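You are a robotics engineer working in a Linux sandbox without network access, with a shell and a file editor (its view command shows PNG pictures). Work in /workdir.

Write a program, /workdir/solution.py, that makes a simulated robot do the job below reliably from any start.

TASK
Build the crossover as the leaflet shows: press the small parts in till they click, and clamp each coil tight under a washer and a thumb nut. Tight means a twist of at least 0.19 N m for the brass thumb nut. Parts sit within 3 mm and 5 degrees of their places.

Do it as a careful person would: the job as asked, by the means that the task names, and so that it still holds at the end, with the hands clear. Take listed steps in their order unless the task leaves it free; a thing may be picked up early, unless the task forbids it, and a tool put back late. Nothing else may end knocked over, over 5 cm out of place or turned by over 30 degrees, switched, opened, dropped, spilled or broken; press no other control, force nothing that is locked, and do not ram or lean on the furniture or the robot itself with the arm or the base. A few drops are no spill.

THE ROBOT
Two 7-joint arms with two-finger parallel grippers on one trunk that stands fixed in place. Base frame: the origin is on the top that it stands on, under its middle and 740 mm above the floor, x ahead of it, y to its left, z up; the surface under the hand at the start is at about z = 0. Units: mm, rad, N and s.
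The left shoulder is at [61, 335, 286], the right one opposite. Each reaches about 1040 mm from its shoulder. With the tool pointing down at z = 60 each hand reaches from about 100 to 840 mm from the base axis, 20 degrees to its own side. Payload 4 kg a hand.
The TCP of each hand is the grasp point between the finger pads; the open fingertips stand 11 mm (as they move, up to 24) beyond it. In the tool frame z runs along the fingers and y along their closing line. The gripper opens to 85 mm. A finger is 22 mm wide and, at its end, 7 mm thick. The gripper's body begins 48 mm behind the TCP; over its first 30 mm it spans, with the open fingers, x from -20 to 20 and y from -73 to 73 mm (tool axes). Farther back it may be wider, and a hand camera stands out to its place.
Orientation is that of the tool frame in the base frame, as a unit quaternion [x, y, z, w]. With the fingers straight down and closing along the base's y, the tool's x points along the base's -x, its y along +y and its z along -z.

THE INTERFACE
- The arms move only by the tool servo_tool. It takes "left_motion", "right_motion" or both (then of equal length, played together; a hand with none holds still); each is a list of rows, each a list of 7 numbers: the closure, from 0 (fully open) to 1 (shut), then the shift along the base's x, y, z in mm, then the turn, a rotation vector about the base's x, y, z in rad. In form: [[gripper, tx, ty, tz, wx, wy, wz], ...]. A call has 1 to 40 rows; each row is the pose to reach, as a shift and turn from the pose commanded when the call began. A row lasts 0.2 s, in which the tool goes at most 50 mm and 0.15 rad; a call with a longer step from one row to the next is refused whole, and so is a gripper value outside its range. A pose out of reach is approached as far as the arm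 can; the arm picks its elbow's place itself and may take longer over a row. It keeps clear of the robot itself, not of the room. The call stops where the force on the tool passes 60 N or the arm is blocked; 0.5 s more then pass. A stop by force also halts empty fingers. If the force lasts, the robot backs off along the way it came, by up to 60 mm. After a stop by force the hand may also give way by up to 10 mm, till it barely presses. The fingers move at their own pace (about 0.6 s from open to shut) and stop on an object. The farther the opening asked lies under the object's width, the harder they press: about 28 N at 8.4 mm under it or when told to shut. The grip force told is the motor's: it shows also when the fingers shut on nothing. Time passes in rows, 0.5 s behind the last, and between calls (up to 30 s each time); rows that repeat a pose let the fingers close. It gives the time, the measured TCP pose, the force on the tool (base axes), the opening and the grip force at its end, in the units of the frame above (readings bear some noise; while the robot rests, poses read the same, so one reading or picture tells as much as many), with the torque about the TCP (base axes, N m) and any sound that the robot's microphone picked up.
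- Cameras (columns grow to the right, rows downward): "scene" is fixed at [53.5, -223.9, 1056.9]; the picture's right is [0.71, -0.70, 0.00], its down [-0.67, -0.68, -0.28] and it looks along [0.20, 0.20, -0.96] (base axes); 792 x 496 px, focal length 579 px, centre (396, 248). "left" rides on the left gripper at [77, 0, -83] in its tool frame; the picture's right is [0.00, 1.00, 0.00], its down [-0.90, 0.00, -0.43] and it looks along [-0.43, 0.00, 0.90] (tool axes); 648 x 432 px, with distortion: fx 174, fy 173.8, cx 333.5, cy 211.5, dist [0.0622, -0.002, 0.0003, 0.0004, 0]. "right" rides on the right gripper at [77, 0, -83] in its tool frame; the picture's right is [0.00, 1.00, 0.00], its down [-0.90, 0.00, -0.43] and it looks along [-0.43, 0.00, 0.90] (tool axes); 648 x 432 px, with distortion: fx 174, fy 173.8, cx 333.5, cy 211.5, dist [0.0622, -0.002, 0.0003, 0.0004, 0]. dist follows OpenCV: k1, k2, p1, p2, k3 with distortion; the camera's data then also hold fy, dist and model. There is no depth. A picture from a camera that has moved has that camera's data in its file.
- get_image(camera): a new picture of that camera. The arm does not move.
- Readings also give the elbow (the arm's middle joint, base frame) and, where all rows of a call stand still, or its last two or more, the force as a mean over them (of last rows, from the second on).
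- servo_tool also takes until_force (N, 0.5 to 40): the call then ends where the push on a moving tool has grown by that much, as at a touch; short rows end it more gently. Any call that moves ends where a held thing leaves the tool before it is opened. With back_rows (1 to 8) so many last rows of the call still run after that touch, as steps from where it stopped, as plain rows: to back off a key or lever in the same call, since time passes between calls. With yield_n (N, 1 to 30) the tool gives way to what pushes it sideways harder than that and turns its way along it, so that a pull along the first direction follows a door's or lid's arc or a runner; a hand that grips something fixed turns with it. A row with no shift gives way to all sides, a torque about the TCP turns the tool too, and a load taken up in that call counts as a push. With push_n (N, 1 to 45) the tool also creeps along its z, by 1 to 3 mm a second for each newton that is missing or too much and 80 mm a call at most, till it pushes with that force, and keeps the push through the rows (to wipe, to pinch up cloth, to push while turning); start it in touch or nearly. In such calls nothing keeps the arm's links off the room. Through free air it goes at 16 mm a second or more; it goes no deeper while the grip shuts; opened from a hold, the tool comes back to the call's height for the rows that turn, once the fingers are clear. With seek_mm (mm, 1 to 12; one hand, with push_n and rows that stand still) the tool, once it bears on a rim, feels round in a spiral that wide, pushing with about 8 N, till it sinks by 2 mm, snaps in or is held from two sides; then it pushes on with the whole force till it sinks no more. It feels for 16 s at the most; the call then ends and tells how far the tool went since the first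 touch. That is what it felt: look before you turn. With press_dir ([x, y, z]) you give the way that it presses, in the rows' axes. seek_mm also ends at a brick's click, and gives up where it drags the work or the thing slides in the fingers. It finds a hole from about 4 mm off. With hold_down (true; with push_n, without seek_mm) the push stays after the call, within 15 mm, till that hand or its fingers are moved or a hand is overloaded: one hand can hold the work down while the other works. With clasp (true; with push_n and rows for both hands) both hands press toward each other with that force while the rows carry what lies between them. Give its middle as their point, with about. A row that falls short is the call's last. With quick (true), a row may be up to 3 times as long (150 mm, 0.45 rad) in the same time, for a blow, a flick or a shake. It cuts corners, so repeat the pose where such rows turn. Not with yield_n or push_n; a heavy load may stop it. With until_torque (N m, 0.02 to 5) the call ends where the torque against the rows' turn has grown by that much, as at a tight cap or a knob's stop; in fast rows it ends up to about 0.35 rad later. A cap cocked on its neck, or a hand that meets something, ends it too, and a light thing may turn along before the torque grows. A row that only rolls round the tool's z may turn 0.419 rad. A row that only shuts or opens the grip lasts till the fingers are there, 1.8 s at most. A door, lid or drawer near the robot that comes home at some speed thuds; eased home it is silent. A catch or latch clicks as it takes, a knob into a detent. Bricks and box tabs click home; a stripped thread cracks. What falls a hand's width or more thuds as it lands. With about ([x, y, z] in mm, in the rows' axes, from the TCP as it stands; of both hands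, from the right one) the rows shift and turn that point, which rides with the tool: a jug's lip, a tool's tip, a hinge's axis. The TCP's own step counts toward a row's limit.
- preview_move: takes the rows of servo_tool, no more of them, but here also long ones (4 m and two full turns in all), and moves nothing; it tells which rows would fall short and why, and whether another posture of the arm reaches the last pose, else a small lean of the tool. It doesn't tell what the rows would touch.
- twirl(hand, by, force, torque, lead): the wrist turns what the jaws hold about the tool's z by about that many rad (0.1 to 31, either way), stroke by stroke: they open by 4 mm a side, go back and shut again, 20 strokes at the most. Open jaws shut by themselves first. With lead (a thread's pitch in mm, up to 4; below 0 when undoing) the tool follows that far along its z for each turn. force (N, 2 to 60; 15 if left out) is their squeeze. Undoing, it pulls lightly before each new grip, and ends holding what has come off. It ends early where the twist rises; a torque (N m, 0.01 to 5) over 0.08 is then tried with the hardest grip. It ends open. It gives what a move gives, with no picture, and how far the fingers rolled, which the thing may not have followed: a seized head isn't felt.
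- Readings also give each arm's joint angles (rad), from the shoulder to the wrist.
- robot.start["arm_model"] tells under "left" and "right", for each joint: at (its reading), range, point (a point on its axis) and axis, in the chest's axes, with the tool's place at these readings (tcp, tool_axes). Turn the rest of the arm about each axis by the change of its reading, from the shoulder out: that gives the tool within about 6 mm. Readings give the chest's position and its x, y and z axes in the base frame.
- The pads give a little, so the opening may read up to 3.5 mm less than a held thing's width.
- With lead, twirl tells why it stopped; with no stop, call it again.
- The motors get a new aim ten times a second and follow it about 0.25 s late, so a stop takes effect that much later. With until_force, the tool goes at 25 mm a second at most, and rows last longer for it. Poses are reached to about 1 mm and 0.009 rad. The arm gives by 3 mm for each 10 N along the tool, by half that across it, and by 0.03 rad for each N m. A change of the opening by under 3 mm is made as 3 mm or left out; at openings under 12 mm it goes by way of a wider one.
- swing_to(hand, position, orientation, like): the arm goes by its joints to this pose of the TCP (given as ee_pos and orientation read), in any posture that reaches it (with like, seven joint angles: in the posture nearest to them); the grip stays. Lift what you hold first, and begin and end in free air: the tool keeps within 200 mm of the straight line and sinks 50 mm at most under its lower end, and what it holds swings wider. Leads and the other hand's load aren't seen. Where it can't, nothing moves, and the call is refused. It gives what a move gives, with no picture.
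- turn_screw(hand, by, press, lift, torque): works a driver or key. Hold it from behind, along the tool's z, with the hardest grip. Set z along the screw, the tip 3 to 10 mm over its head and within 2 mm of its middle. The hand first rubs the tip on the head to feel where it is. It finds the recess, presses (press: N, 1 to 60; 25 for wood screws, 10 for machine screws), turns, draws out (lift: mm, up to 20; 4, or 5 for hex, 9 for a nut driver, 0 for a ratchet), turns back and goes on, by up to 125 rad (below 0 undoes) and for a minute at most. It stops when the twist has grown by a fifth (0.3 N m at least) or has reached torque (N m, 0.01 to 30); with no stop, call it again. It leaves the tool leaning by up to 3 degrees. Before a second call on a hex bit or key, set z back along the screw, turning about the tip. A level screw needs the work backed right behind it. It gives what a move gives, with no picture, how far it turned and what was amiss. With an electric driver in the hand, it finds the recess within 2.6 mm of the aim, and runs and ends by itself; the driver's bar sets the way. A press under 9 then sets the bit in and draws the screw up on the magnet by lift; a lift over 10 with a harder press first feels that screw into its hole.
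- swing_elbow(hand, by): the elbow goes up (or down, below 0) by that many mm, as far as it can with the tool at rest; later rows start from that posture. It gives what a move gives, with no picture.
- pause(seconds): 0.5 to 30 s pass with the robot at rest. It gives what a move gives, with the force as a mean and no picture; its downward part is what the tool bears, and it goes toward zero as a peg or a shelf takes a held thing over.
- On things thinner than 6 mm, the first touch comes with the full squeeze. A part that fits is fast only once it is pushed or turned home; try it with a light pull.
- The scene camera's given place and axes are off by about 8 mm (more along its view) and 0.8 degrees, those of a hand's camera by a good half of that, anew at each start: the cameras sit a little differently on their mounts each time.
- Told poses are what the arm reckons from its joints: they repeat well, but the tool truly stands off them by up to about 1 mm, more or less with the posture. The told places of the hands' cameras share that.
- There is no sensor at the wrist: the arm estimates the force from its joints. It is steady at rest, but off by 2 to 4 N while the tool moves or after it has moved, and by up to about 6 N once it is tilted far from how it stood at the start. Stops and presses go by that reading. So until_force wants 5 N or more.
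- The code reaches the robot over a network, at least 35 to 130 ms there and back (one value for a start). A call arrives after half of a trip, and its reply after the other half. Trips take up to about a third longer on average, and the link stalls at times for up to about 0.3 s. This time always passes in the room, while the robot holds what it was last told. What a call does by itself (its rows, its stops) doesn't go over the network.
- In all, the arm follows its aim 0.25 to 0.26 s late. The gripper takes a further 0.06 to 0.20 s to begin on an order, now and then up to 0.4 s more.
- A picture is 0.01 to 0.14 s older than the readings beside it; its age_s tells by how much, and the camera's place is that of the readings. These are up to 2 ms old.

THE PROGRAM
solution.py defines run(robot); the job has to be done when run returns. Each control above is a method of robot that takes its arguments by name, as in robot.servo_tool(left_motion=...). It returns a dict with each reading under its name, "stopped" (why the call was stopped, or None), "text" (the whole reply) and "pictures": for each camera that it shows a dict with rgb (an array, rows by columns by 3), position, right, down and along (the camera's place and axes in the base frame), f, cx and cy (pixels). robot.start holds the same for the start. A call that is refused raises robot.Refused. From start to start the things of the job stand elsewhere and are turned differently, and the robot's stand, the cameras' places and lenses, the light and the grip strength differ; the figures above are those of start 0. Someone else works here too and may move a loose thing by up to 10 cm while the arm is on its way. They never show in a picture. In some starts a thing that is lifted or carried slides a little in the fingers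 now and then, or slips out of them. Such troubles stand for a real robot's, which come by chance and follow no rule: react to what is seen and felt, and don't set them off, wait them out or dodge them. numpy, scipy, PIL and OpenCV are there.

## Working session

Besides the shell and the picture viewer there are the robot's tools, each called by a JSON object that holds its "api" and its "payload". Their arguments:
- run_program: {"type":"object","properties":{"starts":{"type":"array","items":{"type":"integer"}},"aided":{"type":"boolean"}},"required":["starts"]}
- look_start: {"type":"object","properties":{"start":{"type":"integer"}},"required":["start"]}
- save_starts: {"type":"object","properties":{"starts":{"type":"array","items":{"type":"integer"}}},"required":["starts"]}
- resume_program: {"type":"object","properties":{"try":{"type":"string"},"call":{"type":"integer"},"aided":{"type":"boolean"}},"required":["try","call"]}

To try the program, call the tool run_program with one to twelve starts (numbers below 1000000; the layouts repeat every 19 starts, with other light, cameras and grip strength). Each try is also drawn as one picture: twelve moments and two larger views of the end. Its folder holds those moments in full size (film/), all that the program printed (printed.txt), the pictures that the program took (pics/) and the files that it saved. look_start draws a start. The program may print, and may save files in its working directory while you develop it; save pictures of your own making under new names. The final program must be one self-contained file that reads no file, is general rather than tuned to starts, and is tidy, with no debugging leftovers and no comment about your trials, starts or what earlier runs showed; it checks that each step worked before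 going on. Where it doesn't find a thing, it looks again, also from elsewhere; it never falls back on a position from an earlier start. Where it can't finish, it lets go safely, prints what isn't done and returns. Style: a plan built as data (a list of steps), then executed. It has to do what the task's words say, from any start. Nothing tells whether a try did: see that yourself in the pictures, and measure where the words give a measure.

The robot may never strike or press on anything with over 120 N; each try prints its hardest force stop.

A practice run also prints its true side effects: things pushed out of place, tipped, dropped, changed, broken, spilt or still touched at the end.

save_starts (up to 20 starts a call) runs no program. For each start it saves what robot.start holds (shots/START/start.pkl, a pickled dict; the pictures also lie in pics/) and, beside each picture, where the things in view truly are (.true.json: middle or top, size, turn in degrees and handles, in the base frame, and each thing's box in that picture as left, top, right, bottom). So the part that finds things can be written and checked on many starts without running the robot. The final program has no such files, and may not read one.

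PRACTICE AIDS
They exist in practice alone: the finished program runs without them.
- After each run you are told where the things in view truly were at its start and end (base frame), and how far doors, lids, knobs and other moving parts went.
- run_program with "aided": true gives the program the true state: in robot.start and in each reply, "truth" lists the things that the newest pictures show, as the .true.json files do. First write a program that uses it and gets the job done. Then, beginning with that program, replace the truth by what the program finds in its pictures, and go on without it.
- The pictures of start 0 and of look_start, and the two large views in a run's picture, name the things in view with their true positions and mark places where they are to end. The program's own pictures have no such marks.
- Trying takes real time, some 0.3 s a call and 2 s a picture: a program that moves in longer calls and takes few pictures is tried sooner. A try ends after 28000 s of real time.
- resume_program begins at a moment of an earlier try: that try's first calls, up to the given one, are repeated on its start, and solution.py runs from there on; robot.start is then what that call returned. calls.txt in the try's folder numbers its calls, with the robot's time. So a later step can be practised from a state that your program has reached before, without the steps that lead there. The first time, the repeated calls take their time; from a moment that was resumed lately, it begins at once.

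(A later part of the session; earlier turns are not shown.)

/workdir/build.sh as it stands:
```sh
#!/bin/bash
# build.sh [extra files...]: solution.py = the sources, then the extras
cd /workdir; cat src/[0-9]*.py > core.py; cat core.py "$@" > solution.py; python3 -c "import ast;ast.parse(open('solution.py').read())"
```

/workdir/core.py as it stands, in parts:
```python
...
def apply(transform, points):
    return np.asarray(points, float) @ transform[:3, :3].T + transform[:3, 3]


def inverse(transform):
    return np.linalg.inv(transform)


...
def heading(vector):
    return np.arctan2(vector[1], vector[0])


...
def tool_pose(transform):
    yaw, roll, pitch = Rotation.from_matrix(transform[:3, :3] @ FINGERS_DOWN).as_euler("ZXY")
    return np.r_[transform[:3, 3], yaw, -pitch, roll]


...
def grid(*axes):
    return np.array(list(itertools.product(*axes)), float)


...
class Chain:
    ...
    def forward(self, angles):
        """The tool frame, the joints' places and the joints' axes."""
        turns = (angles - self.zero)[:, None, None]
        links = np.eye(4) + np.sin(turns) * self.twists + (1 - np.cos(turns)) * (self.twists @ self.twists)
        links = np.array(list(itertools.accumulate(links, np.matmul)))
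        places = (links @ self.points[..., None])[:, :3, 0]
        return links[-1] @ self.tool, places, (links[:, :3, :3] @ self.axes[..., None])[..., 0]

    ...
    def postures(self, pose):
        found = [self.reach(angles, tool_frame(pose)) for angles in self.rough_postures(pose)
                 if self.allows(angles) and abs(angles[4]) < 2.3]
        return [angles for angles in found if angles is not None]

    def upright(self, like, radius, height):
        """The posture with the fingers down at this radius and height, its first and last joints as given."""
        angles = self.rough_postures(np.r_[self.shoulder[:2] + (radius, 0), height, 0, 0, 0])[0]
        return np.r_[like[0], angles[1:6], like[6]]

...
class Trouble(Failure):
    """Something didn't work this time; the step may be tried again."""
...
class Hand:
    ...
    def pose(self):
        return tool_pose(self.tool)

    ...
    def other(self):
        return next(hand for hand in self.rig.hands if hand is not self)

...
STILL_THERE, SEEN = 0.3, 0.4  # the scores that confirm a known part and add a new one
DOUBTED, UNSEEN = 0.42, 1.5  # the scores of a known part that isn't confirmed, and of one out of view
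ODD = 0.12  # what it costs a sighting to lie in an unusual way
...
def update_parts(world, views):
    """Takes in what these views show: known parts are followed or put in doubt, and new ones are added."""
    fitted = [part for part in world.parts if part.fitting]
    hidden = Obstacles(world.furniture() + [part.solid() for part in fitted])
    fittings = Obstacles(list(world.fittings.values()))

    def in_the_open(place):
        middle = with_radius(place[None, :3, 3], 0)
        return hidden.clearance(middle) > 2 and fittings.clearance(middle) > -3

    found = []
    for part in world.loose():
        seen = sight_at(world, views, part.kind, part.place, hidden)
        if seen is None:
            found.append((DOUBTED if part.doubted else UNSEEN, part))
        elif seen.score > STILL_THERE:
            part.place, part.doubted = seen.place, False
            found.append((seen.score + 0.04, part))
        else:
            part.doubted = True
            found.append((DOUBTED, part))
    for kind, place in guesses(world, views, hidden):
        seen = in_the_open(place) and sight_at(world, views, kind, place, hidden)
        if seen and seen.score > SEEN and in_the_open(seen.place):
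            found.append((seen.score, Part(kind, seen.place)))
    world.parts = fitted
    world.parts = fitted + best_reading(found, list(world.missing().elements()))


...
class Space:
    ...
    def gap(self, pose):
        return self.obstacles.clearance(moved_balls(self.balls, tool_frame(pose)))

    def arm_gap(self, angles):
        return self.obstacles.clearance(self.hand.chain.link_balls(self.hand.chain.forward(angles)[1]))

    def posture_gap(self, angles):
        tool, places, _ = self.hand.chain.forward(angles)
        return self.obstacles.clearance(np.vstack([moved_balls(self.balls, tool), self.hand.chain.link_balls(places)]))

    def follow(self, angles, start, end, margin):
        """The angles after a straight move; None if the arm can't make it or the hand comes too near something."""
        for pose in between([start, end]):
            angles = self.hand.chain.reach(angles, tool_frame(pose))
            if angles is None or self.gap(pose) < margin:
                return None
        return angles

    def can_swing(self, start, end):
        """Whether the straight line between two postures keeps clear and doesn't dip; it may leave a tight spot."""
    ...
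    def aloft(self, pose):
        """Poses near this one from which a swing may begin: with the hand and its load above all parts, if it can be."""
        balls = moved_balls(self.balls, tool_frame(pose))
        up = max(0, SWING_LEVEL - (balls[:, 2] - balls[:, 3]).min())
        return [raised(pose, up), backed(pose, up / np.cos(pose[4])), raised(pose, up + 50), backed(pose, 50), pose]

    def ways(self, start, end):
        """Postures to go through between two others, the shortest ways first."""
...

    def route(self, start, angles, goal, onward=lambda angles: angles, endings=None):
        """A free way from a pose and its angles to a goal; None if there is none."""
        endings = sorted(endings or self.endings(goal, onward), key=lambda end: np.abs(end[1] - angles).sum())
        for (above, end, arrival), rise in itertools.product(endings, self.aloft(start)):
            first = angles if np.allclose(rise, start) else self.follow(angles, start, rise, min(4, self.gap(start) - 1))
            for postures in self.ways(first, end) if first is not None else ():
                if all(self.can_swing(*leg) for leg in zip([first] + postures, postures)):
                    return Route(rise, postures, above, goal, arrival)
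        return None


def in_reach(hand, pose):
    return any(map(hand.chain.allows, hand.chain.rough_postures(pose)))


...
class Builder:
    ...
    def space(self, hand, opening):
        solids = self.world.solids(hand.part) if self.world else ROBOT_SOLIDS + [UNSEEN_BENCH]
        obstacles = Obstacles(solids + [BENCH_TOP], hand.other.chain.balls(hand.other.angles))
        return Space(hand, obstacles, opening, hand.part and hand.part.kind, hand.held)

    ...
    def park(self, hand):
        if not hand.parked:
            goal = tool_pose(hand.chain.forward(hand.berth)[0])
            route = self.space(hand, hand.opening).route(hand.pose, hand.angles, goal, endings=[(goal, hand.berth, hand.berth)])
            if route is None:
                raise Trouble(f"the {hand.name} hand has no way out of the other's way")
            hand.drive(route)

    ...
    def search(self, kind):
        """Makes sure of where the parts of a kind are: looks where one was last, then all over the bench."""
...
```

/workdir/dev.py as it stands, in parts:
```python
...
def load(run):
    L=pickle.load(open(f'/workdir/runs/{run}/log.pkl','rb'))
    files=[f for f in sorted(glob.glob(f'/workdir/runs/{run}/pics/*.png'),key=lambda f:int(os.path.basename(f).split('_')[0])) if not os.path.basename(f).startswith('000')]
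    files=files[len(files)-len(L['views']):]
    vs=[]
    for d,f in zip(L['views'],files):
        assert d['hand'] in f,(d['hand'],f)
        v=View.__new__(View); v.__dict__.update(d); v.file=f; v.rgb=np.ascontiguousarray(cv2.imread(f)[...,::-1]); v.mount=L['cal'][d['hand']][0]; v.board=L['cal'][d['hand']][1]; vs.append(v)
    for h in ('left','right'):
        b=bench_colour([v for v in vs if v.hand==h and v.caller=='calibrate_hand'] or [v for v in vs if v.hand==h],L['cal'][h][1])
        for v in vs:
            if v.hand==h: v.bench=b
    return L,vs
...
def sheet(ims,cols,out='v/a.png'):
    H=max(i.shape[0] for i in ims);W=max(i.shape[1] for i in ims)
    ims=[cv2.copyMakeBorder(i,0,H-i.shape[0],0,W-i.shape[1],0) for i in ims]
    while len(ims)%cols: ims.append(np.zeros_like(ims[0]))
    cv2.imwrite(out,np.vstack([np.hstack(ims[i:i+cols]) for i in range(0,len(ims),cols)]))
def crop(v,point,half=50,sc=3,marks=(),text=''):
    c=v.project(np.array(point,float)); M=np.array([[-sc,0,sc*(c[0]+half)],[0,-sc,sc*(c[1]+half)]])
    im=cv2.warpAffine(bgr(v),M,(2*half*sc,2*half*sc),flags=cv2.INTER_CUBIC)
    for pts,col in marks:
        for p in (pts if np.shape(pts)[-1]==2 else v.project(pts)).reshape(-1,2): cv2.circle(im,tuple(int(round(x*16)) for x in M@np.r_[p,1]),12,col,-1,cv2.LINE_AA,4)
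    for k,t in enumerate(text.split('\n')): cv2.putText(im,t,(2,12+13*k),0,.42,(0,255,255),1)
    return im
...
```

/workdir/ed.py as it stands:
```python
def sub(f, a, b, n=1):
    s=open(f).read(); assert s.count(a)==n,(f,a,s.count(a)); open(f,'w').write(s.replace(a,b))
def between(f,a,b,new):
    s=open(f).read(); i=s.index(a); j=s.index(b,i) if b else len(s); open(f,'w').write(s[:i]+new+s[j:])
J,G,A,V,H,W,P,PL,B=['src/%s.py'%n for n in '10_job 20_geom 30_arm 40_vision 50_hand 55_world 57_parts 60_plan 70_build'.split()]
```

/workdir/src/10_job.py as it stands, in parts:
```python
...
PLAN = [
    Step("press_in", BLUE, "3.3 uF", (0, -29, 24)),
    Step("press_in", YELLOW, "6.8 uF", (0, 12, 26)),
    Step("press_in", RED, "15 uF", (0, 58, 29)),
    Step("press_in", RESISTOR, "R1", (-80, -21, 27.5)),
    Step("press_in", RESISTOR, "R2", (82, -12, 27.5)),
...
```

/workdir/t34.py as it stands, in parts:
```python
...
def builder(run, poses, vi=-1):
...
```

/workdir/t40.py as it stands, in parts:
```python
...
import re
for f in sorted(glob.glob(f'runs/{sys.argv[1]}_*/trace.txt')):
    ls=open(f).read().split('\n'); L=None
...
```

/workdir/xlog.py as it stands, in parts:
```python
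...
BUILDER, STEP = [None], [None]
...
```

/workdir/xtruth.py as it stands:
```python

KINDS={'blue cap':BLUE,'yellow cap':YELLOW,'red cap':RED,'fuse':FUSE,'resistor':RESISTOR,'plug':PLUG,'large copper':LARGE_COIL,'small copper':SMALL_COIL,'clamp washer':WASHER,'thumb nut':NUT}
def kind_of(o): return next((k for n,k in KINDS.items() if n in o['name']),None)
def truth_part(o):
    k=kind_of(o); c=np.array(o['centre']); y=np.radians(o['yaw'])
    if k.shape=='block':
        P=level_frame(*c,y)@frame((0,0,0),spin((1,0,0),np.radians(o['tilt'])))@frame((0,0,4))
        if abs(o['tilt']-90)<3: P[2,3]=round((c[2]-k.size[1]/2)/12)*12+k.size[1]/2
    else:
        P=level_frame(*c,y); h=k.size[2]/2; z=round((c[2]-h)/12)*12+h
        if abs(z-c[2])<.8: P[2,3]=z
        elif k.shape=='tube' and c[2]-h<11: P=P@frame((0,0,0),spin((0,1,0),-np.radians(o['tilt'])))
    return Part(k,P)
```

```bash
cd /workdir && cat > t41.py <<'E'
from t34 import *
L,vs=load('030_start45'); print([(v.call,v.caller,v.hand) for v in vs[-3:]])
b,h=builder('030_start45',([[328.2,2.9,104.7,-3.11,-0.8,0.02],[365.7,213.,99.,-2.62,-1.07,0],[364.9,213.7,104.5,-2.61,-1.07,0.]],57.7))
sp=b.space(h,57.7); print(h.angles,h.chain.low,h.chain.high,h.berth,h.other.angles,h.other.berth,sep='\n'); print('gap',sp.posture_gap(h.angles),sp.gap(h.pose),sp.arm_gap(h.angles),sp.posture_gap(h.berth))
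print(h.chain.postures(h.pose))
print('board',b.world.board[:3,3],heading(b.world.board[:3,0]),'leaflet',b.world.leaflet[:3,3])
for r in sp.aloft(h.pose): print(r,sp.follow(h.angles,h.pose,r,4))
for w in sp.ways(h.angles,h.berth): print([sp.can_swing(*l) for l in zip([h.angles]+w,w)],[round(sp.posture_gap(x)) for x in w])
E
python3 t41.py; grep -n "^27[0-9] " runs/030_start45/calls.txt | cut -c1-300
```

```text
[(259, 'look_over', 'left'), (261, 'look_over', 'left'), (266, 'pick', 'left')]
[ 1.4   0.85  0.14  2.47 -1.74 -0.93 -0.17]
[-3.05 -2.2  -3.05  0.03 -3.05 -2.04 -3.05]
[3.05 2.2  3.05 2.53 3.05 2.04 3.05]
[-0.9   0.22  0.    1.52  0.    1.4   0.  ]
[-0.88  0.22  0.02  1.52 -0.01  1.4   0.01]
[-0.9   0.22  0.    1.52 -0.    1.4   0.  ]
gap 59.43350046818327 60.0 59.43350046818327 60.0
[array([1.3 , 0.85, 0.  , 2.46, 1.41, 1.03, 2.95]), array([ 1.3 ,  0.85,  0.  ,  2.46, -1.73, -1.03, -0.2 ])]
board [388.93  20.45   0.83] -1.5696019904330318 leaflet [633.34  32.05   0.83]
[364.81 213.76 104.43  -2.61  -1.07  -0.  ] [ 1.4   0.85  0.14  2.47 -1.74 -0.93 -0.17]
[364.81 213.76 104.43  -2.61  -1.07  -0.  ] [ 1.4   0.85  0.14  2.47 -1.74 -0.93 -0.17]
[364.81 213.76 154.43  -2.61  -1.07  -0.  ] None
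[327.02 191.52 128.45  -2.61  -1.07  -0.  ] [ 1.5   0.76  0.07  2.42 -1.97 -1.01 -0.01]
[364.81 213.76 104.43  -2.61  -1.07  -0.  ] [ 1.4   0.85  0.14  2.47 -1.74 -0.93 -0.17]
[np.False_] [60]
[np.False_, True] [60, 60]
[np.False_, True] [60, 60]
[np.False_, True] [54, 60]
[np.False_, True] [60, 60]
[np.False_, True] [60, 60]
[np.False_, True, False] [55, 21, 60]
[np.False_, True, True] [47, 60, 60]
[np.False_, False, True] [60, -14, 60]
[np.False_, True, True] [47, 60, 60]
[np.False_, True, True] [59, 60, 60]
[np.False_, True] [55, 60]
[np.False_, True] [47, 60]
[np.False_, True] [60, 60]
[np.False_, True] [47, 60]
[np.False_, True] [59, 60]
[np.False_, False] [21, 60]
[np.False_, True] [60, 60]
[np.False_, True] [-14, 60]
[np.False_, True] [60, 60]
[np.False_, True] [60, 60]
[np.False_, True, True, False] [55, 60, 21, 60]
[np.False_, True, True, True] [47, 60, 60, 60]
[np.False_, True, False, True] [60, 54, -14, 60]
[np.False_, True, True, True] [47, 60, 60, 60]
[np.False_, True, True, True] [59, 60, 60, 60]
[np.False_, True, True, True, False] [55, 60, 60, 21, 60]
[np.False_, True, True, True, True] [47, 60, 60, 60, 60]
[np.False_, True, True, False, True] [60, 54, 54, -14, 60]
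[np.False_, True, True, True, True] [47, 60, 60, 60, 60]
[np.False_, True, True, True, True] [59, 60, 60, 60, 60]
270:270 600.0 s servo_tool
271:271 601.0 s servo_tool
272:272 603.4 s swing_to
273:273 604.4 s servo_tool
274:274 607.0 s servo_tool
275:275 607.9 s servo_tool
276:276 609.3 s servo_tool
277:277 610.6 s servo_tool
```

```bash
cd /workdir && cat > t42.py <<'E'
"""t42.py PREFIX: one line for each dropped part"""
from dev import *
import re
for d in sorted(glob.glob(f'runs/{sys.argv[1]}*')):
    run=os.path.basename(d); L=pickle.load(open(d+'/log.pkl','rb')); B=inverse(L['cal']['left'][1]); V=L['views']
    txt=open(d+'/trace.txt').read()
    for blk in re.split(r'\n(?=-- )',txt)[1:]:
        m=re.match(r'-- (\d+) (.*?) t=\d+ view (\d+)',blk); i=int(m[1]); kind=PLAN[i].kind
        if 'DROP' not in blk and 'FAILED' not in blk: continue
        lost=''
        if 'DROP' in blk:
            call=int(re.findall(r'\n(\d+) ',blk[:blk.index('DROP')])[-1]); at=np.array(eval(re.sub(r'(?<=\.)\s+',',',re.search(r'DROP .*?(\[.*?\])',blk)[1])))
            v=next((v for v in V if v['call']>call),None); T=v and (v['truth']['things'] if isinstance(v['truth'],dict) else v['truth']) or []
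            pv=[w for w in V if w['call']<call][-1]; known=[p[1][:3,3] for p in pv['parts'] if p[0]==kind.name and (p[2] or np.linalg.norm(p[1][:3,3]-pv['tool'][:3,3])>70)]
            c=[o for o in T if kind_of(o)==kind and all(np.linalg.norm(o['centre']-k)>12 for k in known)]
            o=min(c,key=lambda o:np.linalg.norm(apply(B,o['centre'])-at),default=None)
            lost=f"{apply(B,o['centre']).round().astype(int)} tilt {o['tilt']} v{V.index(v) if False else [k for k,w in enumerate(V) if w is v][0]}" if o else 'out of view'
        tr=Counter(re.sub(r'the |there is |'+kind.name+' ?','',t)[:28] for t in re.findall(r'TROUBLE (.*)',blk)[('DROP' in blk):])
        if 'other' in ''.join(tr) or 'way out' in ''.join(tr): continue
        if tr or 'FAILED' in blk or '-a' in sys.argv: print(run[-2:],i,kind.name[:8],lost,'FAILED' if 'FAILED' in blk else 'ok',dict(tr) or '')
E
python3 t42.py 030 -a
```

```text
43 0 blue cap [ 3  7 20] tilt 132 v25 FAILED {'no is to be seen': 5}
43 1 yellow c [ 81 -48  22] tilt 141 v128 FAILED {'no safe way to take ': 5}
43 2 red capa [45 45 25] tilt 27 v140 ok 
43 3 resistor [-68 -34  19] tilt 90 v146 ok {'swing_to was refused: it fou': 1, "doesn't click in": 1}
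43 4 resistor [-85 -45  23] tilt 180 v156 FAILED {"doesn't click in": 4, 'no safe way to take ': 1}
43 5 fuse [   3 -138    6] tilt 138 v173 ok 
43 6 terminal [-77  14  20] tilt 90 v180 ok 
43 7 terminal [-81 118   8] tilt 90 v188 ok {'slipped out of fingers': 1, 'swing_to was refused: it fou': 1}
43 8 large co [  86 -165   13] tilt 0 v194 ok {'no safe way to take ': 1}
43 9 small co [-217  -31   10] tilt 0 v207 ok 
43 10 washer [-42 -70  16] tilt 0 v212 ok 
43 11 washer [-201   -2    4] tilt 180 v218 ok 
43 12 thumb nu [-70 118   8] tilt 0 v223 ok 
43 13 thumb nu [-112    4   20] tilt 0 v228 ok 
44 0 blue cap [  5 -52  19] tilt 120 v25 ok {'swing_to was refused: it fou': 2}
44 1 yellow c [-54 -55  21] tilt 2 v31 ok 
44 3 resistor [-80 110   6] tilt 90 v42 ok {"fingers didn't get squarely": 1}
44 4 resistor [114 -34  22] tilt 180 v53 FAILED {'no safe way to take ': 5}
44 5 fuse [ 65 -74  17] tilt 23 v81 ok {"fingers didn't get squarely": 1}
44 6 terminal [-123   35   24] tilt 180 v110 FAILED {'no safe way to take ': 1, 'slipped out of fingers': 1, "fingers didn't get squarely": 3}
44 7 terminal  FAILED {"fingers didn't get squarely": 6}
44 8 large co [67 25 39] tilt 50 v143 FAILED {'no is to be seen': 5}
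44 9 small co [92 69 21] tilt 0 v246 FAILED {"doesn't find its way in": 5}
44 10 washer [-39  14  15] tilt 0 v259 ok 
44 11 washer  FAILED {'no safe way to take ': 6}
44 12 thumb nu [-97 -41  24] tilt 90 v277 FAILED {'slipped out of fingers': 1, "fingers didn't get squarely": 4}
44 13 thumb nu [-97 -41  24] tilt 90 v294 ok {"fingers didn't get squarely": 1}
45 0 blue cap [ -31 -239    7] tilt 11 v25 ok 
45 1 yellow c [ 46 -46  21] tilt 112 v30 ok 
45 2 red capa [176  46  12] tilt 66 v37 ok 
46 0 blue cap [ -98 -125    9] tilt 61 v24 ok 
46 1 yellow c [63 22 32] tilt 90 v29 FAILED {'no safe way to take ': 5}
46 2 red capa [ 193 -244   14] tilt 131 v41 ok 
46 3 resistor [ 48 107  24] tilt 87 v47 ok {'fingers met something on way': 1}
46 4 resistor [-39  98  15] tilt 93 v57 ok 
46 5 fuse  FAILED {'no safe way to take ': 4, "fingers didn't get squarely": 2}
46 6 terminal [50 99 10] tilt 50 v85 ok 
46 7 terminal [-54 -44  21] tilt 90 v274 FAILED {'no is to be seen': 3, 'no safe way to take ': 1, 'slipped out of fingers': 1}
46 8 large co [ 0  7 42] tilt 9 v275 FAILED 
46 9 small co [-62  77  23] tilt 0 v329 ok 
46 10 washer [45 45 17] tilt 0 v338 ok {'fingers met something on way': 1}
46 11 washer  FAILED {'no safe way to take ': 6}
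46 12 thumb nu [-31 -53  21] tilt 0 v360 ok {'slipped out of fingers': 1}
46 13 thumb nu [-52  47  21] tilt 0 v366 ok 
47 0 blue cap [-67  17  18] tilt 167 v24 ok 
47 1 yellow c [-3 53 20] tilt 122 v30 FAILED {'no safe way to take ': 5}
47 2 red capa  FAILED {'no safe way to take ': 6}
47 3 resistor [-119 -118    5] tilt 90 v53 ok 
47 4 resistor [-90  55  17] tilt 90 v60 ok {"doesn't click in": 1, 'swing_to was refused: it fou': 1}
47 5 fuse [-76 -39  16] tilt 30 v70 FAILED {'no safe way to take ': 5}
47 6 terminal [-30 149  11] tilt 180 v102 ok {'slipped out of fingers': 1}
47 7 terminal  FAILED {'no safe way to take ': 6}
47 8 large co [ 28 -17  35] tilt 33 v118 ok 
47 9 small co [14 91 20] tilt 58 v145 FAILED {'no is to be seen': 5}
47 10 washer [11 26 30] tilt 16 v250 ok 
47 11 washer  FAILED {'no is to be seen': 6}
47 12 thumb nu [88 29 18] tilt 0 v388 ok 
47 13 thumb nu [-89 -35  23] tilt 90 v393 FAILED {'no safe way to take ': 5}
48 0 blue cap [-39 -25  20] tilt 135 v25 ok 
48 1 yellow c [146  32  19] tilt 90 v33 FAILED {'no safe way to take ': 5}
48 2 red capa [-246 -438   13] tilt 116 v44 FAILED {'no is to be seen': 5}
48 3 resistor [-91 -19  24] tilt 0 v144 ok {'slipped out of fingers': 1}
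48 4 resistor [-43 -63  19] tilt 90 v153 ok {'slipped out of fingers': 1}
48 5 fuse [ 41 -26  18] tilt 165 v159 ok 
48 6 terminal [95 37 20] tilt 90 v164 ok 
48 7 terminal [ 78 114   8] tilt 90 v179 ok {'slipped out of fingers': 1}
48 8 large co [   4 -158   13] tilt 180 v185 ok 
48 9 small co [-51 -47  32] tilt 90 v190 FAILED {'no is to be seen': 5}
48 10 washer [10  1 26] tilt 126 v288 ok 
48 11 washer  FAILED {'no is to be seen': 6}
48 12 thumb nu [75 71 20] tilt 180 v426 ok 
48 13 thumb nu [67 25 20] tilt 180 v431 ok 
49 0 blue cap [53 47 20] tilt 47 v24 ok 
49 1 yellow c [  -6 -186   10] tilt 27 v29 ok 
49 2 red capa [-65  21  25] tilt 95 v35 ok 
49 3 resistor [-17 -14  23] tilt 49 v40 ok 
49 4 resistor [-153   52   11] tilt 180 v60 FAILED {'slipped out of fingers': 1, 'no safe way to take ': 4}
49 5 fuse [-29 -17  18] tilt 9 v70 FAILED {'no safe way to take ': 5}
49 6 terminal [   0 -117   14] tilt 90 v90 ok 
49 7 terminal  FAILED {'no safe way to take ': 6}
49 8 large co [-32 104  27] tilt 90 v120 FAILED {'no is to be seen': 5}
49 9 small co [ 87 -30  28] tilt 18 v218 FAILED {'no is to be seen': 5}
49 10 washer [-114  -77   16] tilt 0 v316 ok 
49 11 washer [55 72 16] tilt 0 v322 FAILED {'no safe way to take ': 5}
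49 12 thumb nu [-104    0   20] tilt 0 v340 ok 
49 13 thumb nu [62 13 20] tilt 0 v345 ok 
51 0 blue cap [  4 124   8] tilt 8 v24 ok 
51 1 yellow c [33 -2 22] tilt 71 v29 ok 
51 2 red capa [ 82 -50  29] tilt 100 v36 ok 
51 3 resistor [-40  61  19] tilt 90 v43 ok 
51 4 resistor [-74  23  19] tilt 90 v53 ok {'slipped out of fingers': 1}
51 5 fuse [161  37   6] tilt 19 v59 ok 
51 6 terminal [-75   0  26] tilt 90 v65 ok 
51 7 terminal  FAILED {'no safe way to take ': 6}
51 8 large co [-39 -59  39] tilt 90 v85 FAILED {'no is to be seen': 5}
51 9 small co [38 30 22] tilt 0 v183 ok 
51 10 washer [50 27 16] tilt 0 v188 ok 
51 11 washer [-82 -60  43] tilt 0 v193 ok 
51 12 thumb nu [ 36 -15  20] tilt 0 v208 ok 
51 13 thumb nu [-76  64  20] tilt 0 v215 ok 
52 0 blue cap [-122   64   20] tilt 135 v25 ok 
52 1 yellow c [-250   21   10] tilt 96 v30 ok 
52 2 red capa [-118    5   25] tilt 117 v40 ok 
52 3 resistor [-10  35  22] tilt 23 v45 ok 
52 4 resistor  FAILED {'no safe way to take ': 6}
52 5 fuse [-7 41 37] tilt 139 v61 FAILED {'no is to be seen': 5}
52 6 terminal [ 38 -76  20] tilt 90 v169 ok 
52 7 terminal [ 126 -141    8] tilt 90 v176 ok {'swing_to was refused: it fou': 1}
52 9 small co [ -47 -155   10] tilt 180 v189 ok {'slipped out of fingers': 1}
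52 10 washer [ -6 139   4] tilt 0 v194 ok 
52 11 washer [  53 -111    4] tilt 180 v200 ok 
52 13 thumb nu  FAILED {'no is to be seen': 6}
53 0 blue cap [-182   17    8] tilt 159 v26 ok 
53 1 yellow c [153  -2  10] tilt 105 v31 ok 
53 2 red capa [-12 122  13] tilt 173 v40 ok 
53 3 resistor [-24 -30  19] tilt 90 v45 ok 
53 4 resistor [-148   24   11] tilt 70 v51 FAILED {'no safe way to take ': 3, "fingers didn't get squarely": 2}
53 5 fuse [ 36 107   6] tilt 89 v65 ok 
53 6 terminal [ -58 -190    8] tilt 90 v71 ok 
53 7 terminal [-48  -1  20] tilt 90 v81 ok {'slipped out of fingers': 1}
53 8 large co [ 85 131  13] tilt 180 v92 ok 
53 9 small co [-45 -48  22] tilt 0 v97 ok 
53 10 washer [-70  -3  26] tilt 90 v102 ok 
53 11 washer  FAILED {'no is to be seen': 6}
53 12 thumb nu [-52 117   8] tilt 180 v247 ok 
53 13 thumb nu [-54  62  24] tilt 55 v252 FAILED {'no safe way to take ': 5}
```

```bash
cd /workdir && cat > t43.py <<'E'
"""t43.py RUN STEP: the notes of a step"""
import sys,re
txt=open(f'runs/{sys.argv[1]}/trace.txt').read()
for blk in re.split(r'\n(?=-- )',txt)[1:]:
    if int(blk.split()[1]) in map(int,sys.argv[2:]):
        last=None;n=0
        for l in blk.split('\n'):
            m=re.match(r'(\d+) ',l)
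            if m: n=m[1]
            if m and not re.search('REFUSED|thud|snap|grips',l): continue
            if m: l=re.sub(r'\(\d+, array\(.*?\)\)|None|\[\d+\.\d\] |F \[.*?\] Tz \S+','',l)
            l=re.sub(r'\d+\.\ds \d+MB','',l); l=re.sub(r' +',' ',l)[:170]
            if l!=last and not re.match(r' UPDATE \d+ \[\]',l): print(('' if m else f'({n})')+l)
            last=l
E
python3 t43.py 030_start51 6 7; python3 t43.py 030_start52 3 4;  python3 t43.py 030_start53 10 11 | head -40; python3 t43.py 030_start52 12 13 | head -30
```

```text
(0)-- 6 terminal plug t=990 view 63 call 448
(449) pick right at [208. 22. 8.] yaw/tilt [-1.24 0. ] w 27 rank 5.0 rest [210. 21.]
456 1002.1 r set_opening<grips<pick -> [208.1 20.8 25.4 -1.21 -0. -0.01] j7 0.7 w 27.3 
(465) pick left at [210. 21. 8.] yaw/tilt [-1.57 -0.92] w 27 rank 4.0 rest None
475 1051.2 l set_opening<grips<pick -> [209.5 8. 24.5 -1.59 -0.92 -0. ] j7 -2.8 w 26.7 
(479) DROP terminal plug [-50. 15. 82.]
(481)TROUBLE the terminal plug slipped out of the fingers
(486) UPDATE 2 ['?terminal plug'] 
(496) UPDATE 4 ['terminal plug new[337. 98. 26.]'] 
(496) pick left at [135. -63. 8.] yaw/tilt [-4.58 0. ] w 27 rank 5.0 rest [130. -59.]
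504 1137.7 l set_opening<grips<pick -> [136.2 -63.8 25.3 1.71 0. -0. ] j7 0.0 w 27.3 
(512) pick left at [130. -59. 8.] yaw/tilt [-1.05 -0.92] w 27 rank 3.8 rest None
520 1168.2 l set_opening<grips<pick -> [135.7 -69. 24.8 -1.05 -0.92 0. ] j7 2.9 w 26.7 
(524) CARRIED terminal plug [0. 0. 0.] true[-0.2 -0.2 0.6] tilt 0
(526) GOAL terminal plug [293.73, 100.12, 42.52, 3.14, 0.65, 0.0]
528 1187.1 l feel_to<feel_in<press_in {'until_force': 20} -> [294. 100. 42.2 3.14 0.66 0. ] j7 -0.3 w 26.7 snap 
(0)-- 7 terminal plug t=1189 view 74 call 530
(531)TROUBLE there is no safe way to take the terminal plug
(535)TROUBLE there is no safe way to take the terminal plug
(540)TROUBLE there is no safe way to take the terminal plug
(544)TROUBLE there is no safe way to take the terminal plug
(548)TROUBLE there is no safe way to take the terminal plug
(552)TROUBLE there is no safe way to take the terminal plug
(552) FAILED terminal plug
(0)-- 3 resistor t=434 view 44 call 202
(203) pick right at [186. -65. 6.] yaw/tilt [-0.01 -0.92] w 48 rank 3.9 rest None
213 460.9 r set_opening<grips<pick -> [195.3 -64.9 23.2 -0.01 -0.92 0. ] j7 2.8 w 48.1 
(218) DROP resistor [-5. 40. 79.]
(220)TROUBLE the resistor slipped out of the fingers
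(228) UPDATE 2 ['resistor new[423. 130. 21.]'] 
(228) pick left at [ 199. -177. 6.] yaw/tilt [-1.78 0. ] w 13 rank 4.9 rest [ 220. -160.]
236 507.5 l set_opening<grips<pick -> [ 199.1 -176.8 25.3 -1.79 0. -0. ] j7 -2.6 w 13.3 
(244) pick left at [ 220. -160. 6.] yaw/tilt [ 0. -0.92] w 48 rank 3.9 rest None
251 540.1 l set_opening<grips<pick -> [ 231.1 -161. 22.8 0. -0.92 -0. ] j7 2.5 w 48.1 
(255) CARRIED resistor [0. 0. 0.] true[-0.4 -0. 0.2] tilt 0
(257) GOAL resistor [385.02, 200.26, 38.43, -3.14, 0.65, 0.0]
259 558.1 l feel_to<feel_in<press_in {'until_force': 20} -> [385.4 200. 38.7 3.14 0.66 -0. ] j7 -0.1 w 48.1 stopped in row 6 (left hand): the force on the tool changed by
(0)-- 4 resistor t=559 view 50 call 260
(261)TROUBLE there is no safe way to take the resistor
(265) UPDATE 2 ['resistor new[420. 130. 18.]'] 
(265)TROUBLE there is no safe way to take the resistor
(269)TROUBLE there is no safe way to take the resistor
(274)TROUBLE there is no safe way to take the resistor
(278)TROUBLE there is no safe way to take the resistor
(282)TROUBLE there is no safe way to take the resistor
(282) FAILED resistor
(0)-- 10 washer t=1616 view 101 call 672
(673) pick left at [274. 115. 4.] yaw/tilt [-3.54 0. ] w 28 rank 5.0 rest None
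680 1631.2 l set_opening<grips<pick -> [274.3 114.7 25.4 2.74 -0. 0. ] j7 -0.4 w 27.4 
(683) DROP washer [-76. 15. 83.]
(685)TROUBLE the washer slipped out of the fingers
(689) UPDATE 2 ['?washer'] 
(743) pick right at [211. 252. 4.] yaw/tilt [-0.01 0. ] w 28 rank 5.0 rest None
751 1851.0 r set_opening<grips<pick -> [210.6 252.3 25.3 -0.01 -0. 0. ] j7 1.8 w 27.7 
(755) CARRIED washer [0. 0. 0.] true[ 0.4 0.9 -0.1] tilt 0
(757) GOAL washer [427.65, 150.59, 63.64, -1.97, -0.0, 0.0]
(0)-- 11 washer t=1864 view 126 call 759
(816)TROUBLE no washer is to be seen
(871)TROUBLE no washer is to be seen
(926)TROUBLE no washer is to be seen
(981)TROUBLE no washer is to be seen
(1036)TROUBLE no washer is to be seen
(1091)TROUBLE no washer is to be seen
(1091) FAILED washer
(0)-- 12 thumb nut t=2363 view 204 call 901
(902) pick left at [471. 287. 8.] yaw/tilt [-4.32 0. ] w 26 rank 5.0 rest None
(905) UPDATE 1 ['resistor new[342. 201. 18.]'] {'fuse': 1}
909 2378.6 l set_opening<grips<pick -> [473.3 285.6 27.5 1.97 -0. 0. ] j7 1.1 w 25.5 
(911)TROUBLE the thumb nut slipped out of the fingers
(916) UPDATE 2 ['resistor new[420. 133. 20.]', 'fuse new[470. 189. 18.]', '?thumb nut'] 
(929) UPDATE 5 ['?resistor'] {'thumb nut': 1}
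(942) UPDATE 5 ['?resistor', '?fuse'] {'thumb nut': 1}
(957) UPDATE 5 ['resistor', '?fuse'] {'thumb nut': 1}
(969) UPDATE 5 ['?resistor', '?fuse'] {'thumb nut': 1}
(969) pick left at [508. 395. 8.] yaw/tilt [-2.35 0. ] w 26 rank 5.0 rest None
(975) UPDATE 1 ['?resistor', '?fuse'] {'thumb nut': 1}
979 2578.1 l set_opening<grips<pick -> [508.2 395.5 28.4 -2.36 0. 0. ] j7 -0.6 w 25.9 
(980)TROUBLE the thumb nut slipped out of the fingers
(985) UPDATE 2 ['?resistor', 'fuse new[358. 195. 20.]', 'thumb nut'] {'thumb nut': 1}
(998) UPDATE 5 ['?resistor', 'fuse'] {'thumb nut': 1}
(1010) UPDATE 5 ['?resistor'] {'thumb nut': 1}
(1038) UPDATE 5 ['?resistor'] {'thumb nut': 1}
(1038) pick left at [507. 398. 8.] yaw/tilt [-1.96 0. ] w 26 rank 5.0 rest None
(1044) UPDATE 1 ['?resistor'] {'thumb nut': 1}
1048 2774.2 l set_opening<grips<pick -> [507.1 398. 28.1 -1.97 -0. 0. ] j7 -1.0 w 25.9 
(1052) CARRIED thumb nut [0. 0. 0.] true[-0.1 0.3 0. ] tilt 1
(1054) GOAL thumb nut [427.9, 200.34, 74.25, -3.14, -0.0, -0.0]
(0)-- 13 thumb nut t=2785 view 252 call 1057
(1070) UPDATE 5 ['?resistor'] {'thumb nut': 1}
(1110)TROUBLE no thumb nut is to be seen
(1124) UPDATE 5 ['?resistor'] {'thumb nut': 1}
(1165) UPDATE 5 ['?resistor'] {'thumb nut': 1}
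(1165)TROUBLE no thumb nut is to be seen
(1179) UPDATE 5 ['?resistor'] {'thumb nut': 1}
```

```bash
cd /workdir && cat > t44.py <<'E'
from dev import *
CASES=[(43,'blue',(3,7,20),25),(43,'yellow',(81,-48,22),128),(44,'resistor',(114,-34,22),53),(44,'terminal',(-123,35,24),110),(44,'large',(67,25,39),143),(44,'thumb',(-97,-41,24),277),
(46,'yellow',(63,22,32),29),(46,'terminal',(-54,-44,21),274),(46,'large',(0,7,42),275),(47,'yellow',(-3,53,20),30),(47,'fuse',(-76,-39,16),70),(47,'small',(14,91,20),145),(47,'thumb',(-89,-35,23),393),
(48,'yellow',(146,32,19),33),(48,'small',(-51,-47,32),190),(49,'resistor',(-153,52,11),60),(49,'fuse',(-29,-17,18),70),(49,'large',(-32,104,27),120),(49,'small',(87,-30,28),218),(49,'washer',(55,72,16),322),
(51,'large',(-39,-59,39),85),(51,'terminal',(-75,0,26),65),(52,'resistor',(-10,35,22),45),(52,'fuse',(-7,41,37),61),(53,'resistor',(-148,24,11),51),(53,'washer',(-70,-3,26),102),(53,'thumb',(-54,62,24),252),(47,'washer',(11,26,30),250)]
if __name__=='__main__':
    ims=[];cache={}
    for s,n,p,vi in CASES:
        if s not in cache: cache={s:load(f'030_start{s}')}
        L,vs=cache[s]; P=apply(L['cal']['left'][1],p)
        v=min(vs[vi:vi+2],key=lambda v:np.linalg.norm(v.eye-P))
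        ims.append(crop(v,P,40,3,text=f'{s} {n} {p}'))
    sheet(ims,7)
E
python3 t44.py
```

```text
(no output)
```

View /workdir/v/a.png

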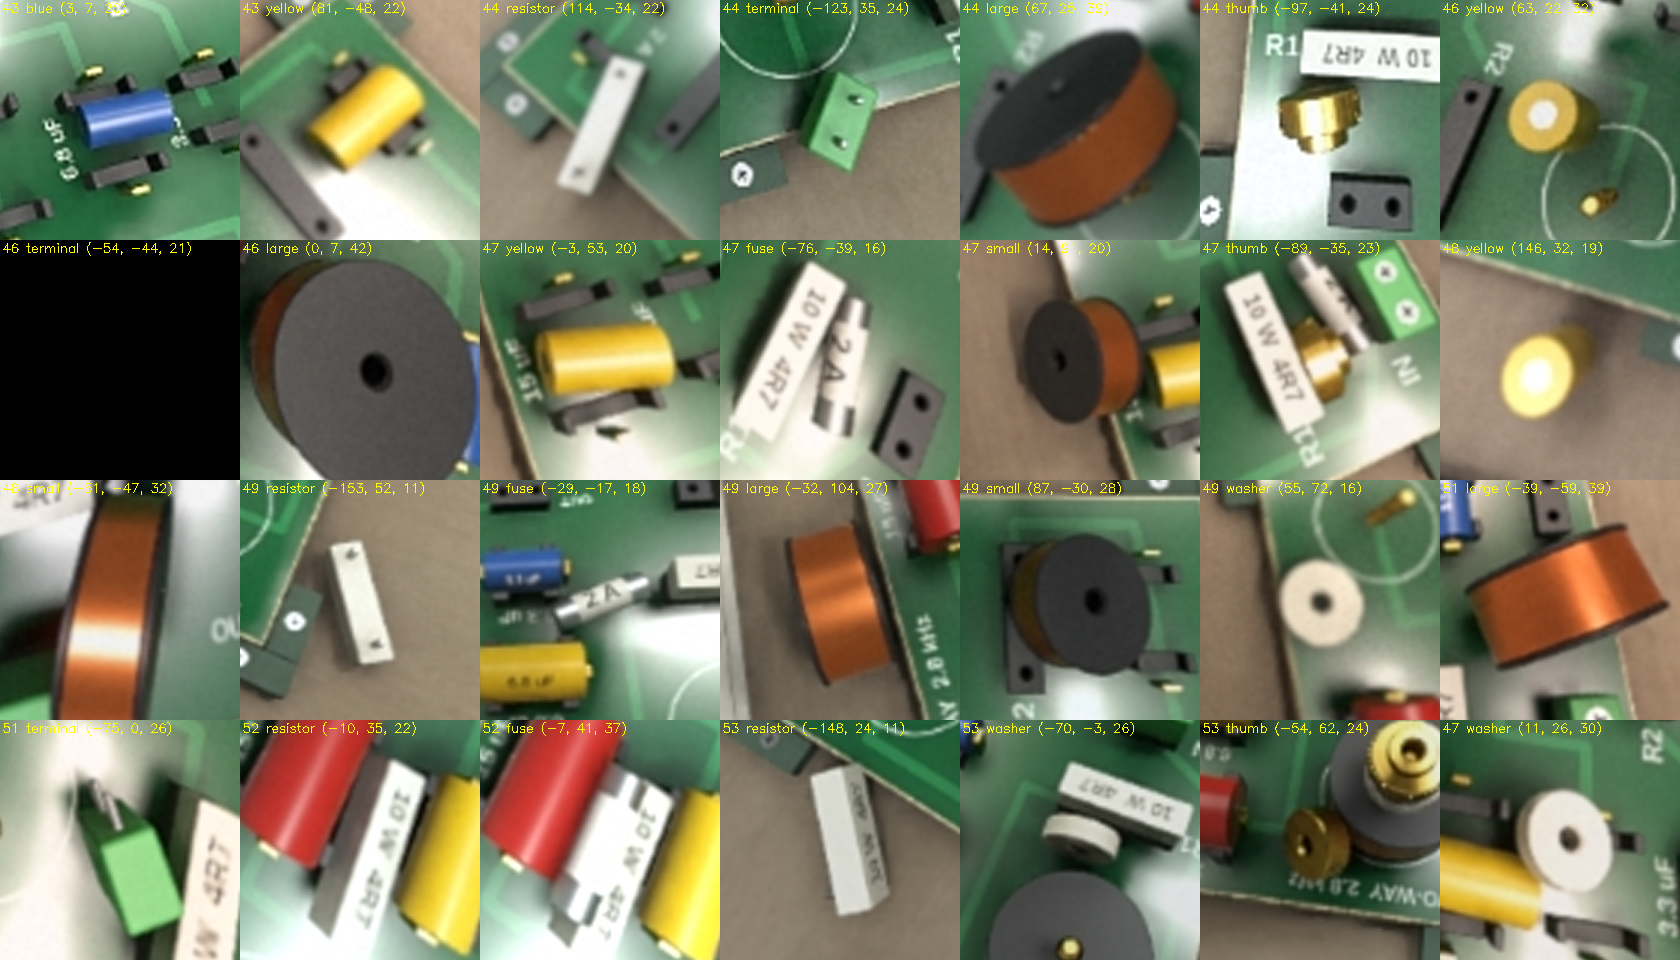

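```bash
cd /workdir && cp -r src src_bak3 && python3 - <<'E'
from ed import *
sub(PL,'''    def route(self, start, angles, goal, onward=lambda angles: angles, endings=None):
        """A free way from a pose and its angles to a goal; None if there is none."""
        endings = sorted(endings or self.endings(goal, onward), key=lambda end: np.abs(end[1] - angles).sum())
        for (above, end, arrival), rise in itertools.product(endings, self.aloft(start)):
            first = angles if np.allclose(rise, start) else self.follow(angles, start, rise, min(4, self.gap(start) - 1))
''','''    def route(self, start, angles, goal, onward=lambda angles: angles, endings=None, escapes=()):
        """A free way from a pose and its angles to a goal; None if there is none."""
        endings = sorted(endings or self.endings(goal, onward), key=lambda end: np.abs(end[1] - angles).sum())
        margin = min(4, self.gap(start) - 1)
        for (above, end, arrival), rise in itertools.product(endings, [*self.aloft(start), *escapes]):
            first = angles if np.allclose(rise, start) else self.follow(angles, start, rise, margin)
''')
sub(PL,'''def in_reach(hand, pose):''','''def escapes(pose):
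    """Poses to which a cramped hand may first go straight: higher, aside and more upright."""
    shifts = grid((40, 120), (0, -80, 80), (0, -80, 80))[:, ::-1]
    return [np.r_[pose[:3] + shift, pose[3], lean * pose[4:]] for shift in shifts for lean in (0, 0.5, 1)]


def in_reach(hand, pose):''')
sub(B,'''            route = self.space(hand, hand.opening).route(hand.pose, hand.angles, goal, endings=[(goal, hand.berth, hand.berth)])
''','''            route = self.space(hand, hand.opening).route(
                hand.pose, hand.angles, goal, endings=[(goal, hand.berth, hand.berth)], escapes=escapes(hand.pose))
''')
sub(B,'''                part.doubted = True
            raise Trouble(f"there is no safe way''','''                part.doubted = True
            for hand in self.rig.hands:
                self.park(hand)
            raise Trouble(f"there is no safe way''')
E
./build.sh && cat > t41.py <<'E'
from t34 import *
import time
b,h=builder('030_start45',([[328.2,2.9,104.7,-3.11,-0.8,0.02],[365.7,213.,99.,-2.62,-1.07,0],[364.9,213.7,104.5,-2.61,-1.07,0.]],57.7))
goal=tool_pose(h.chain.forward(h.berth)[0]); t=time.time()
print(b.space(h,57.7).route(h.pose,h.angles,goal,endings=[(goal,h.berth,h.berth)],escapes=escapes(h.pose)),time.time()-t)
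E
python3 t41.py; ./build.sh xtruth.py xlog.py xspy.py
```

```text
Route(rise=array([444.81, 213.76, 144.43,  -2.61,  -0.53,  -0.  ]), postures=[array([-0.07,  0.34,  0.  ,  1.93,  0.  ,  0.87,  0.56]), array([-0.9 ,  0.22,  0.  ,  1.52,  0.  ,  1.4 ,  0.  ])], above=array([309.65, 642.55, 334.17,  -2.24,   0.  ,  -0.  ]), goal=array([309.65, 642.55, 334.17,  -2.24,   0.  ,  -0.  ]), arrival=array([-0.9 ,  0.22,  0.  ,  1.52,  0.  ,  1.4 ,  0.  ])) 0.13730955123901367
```

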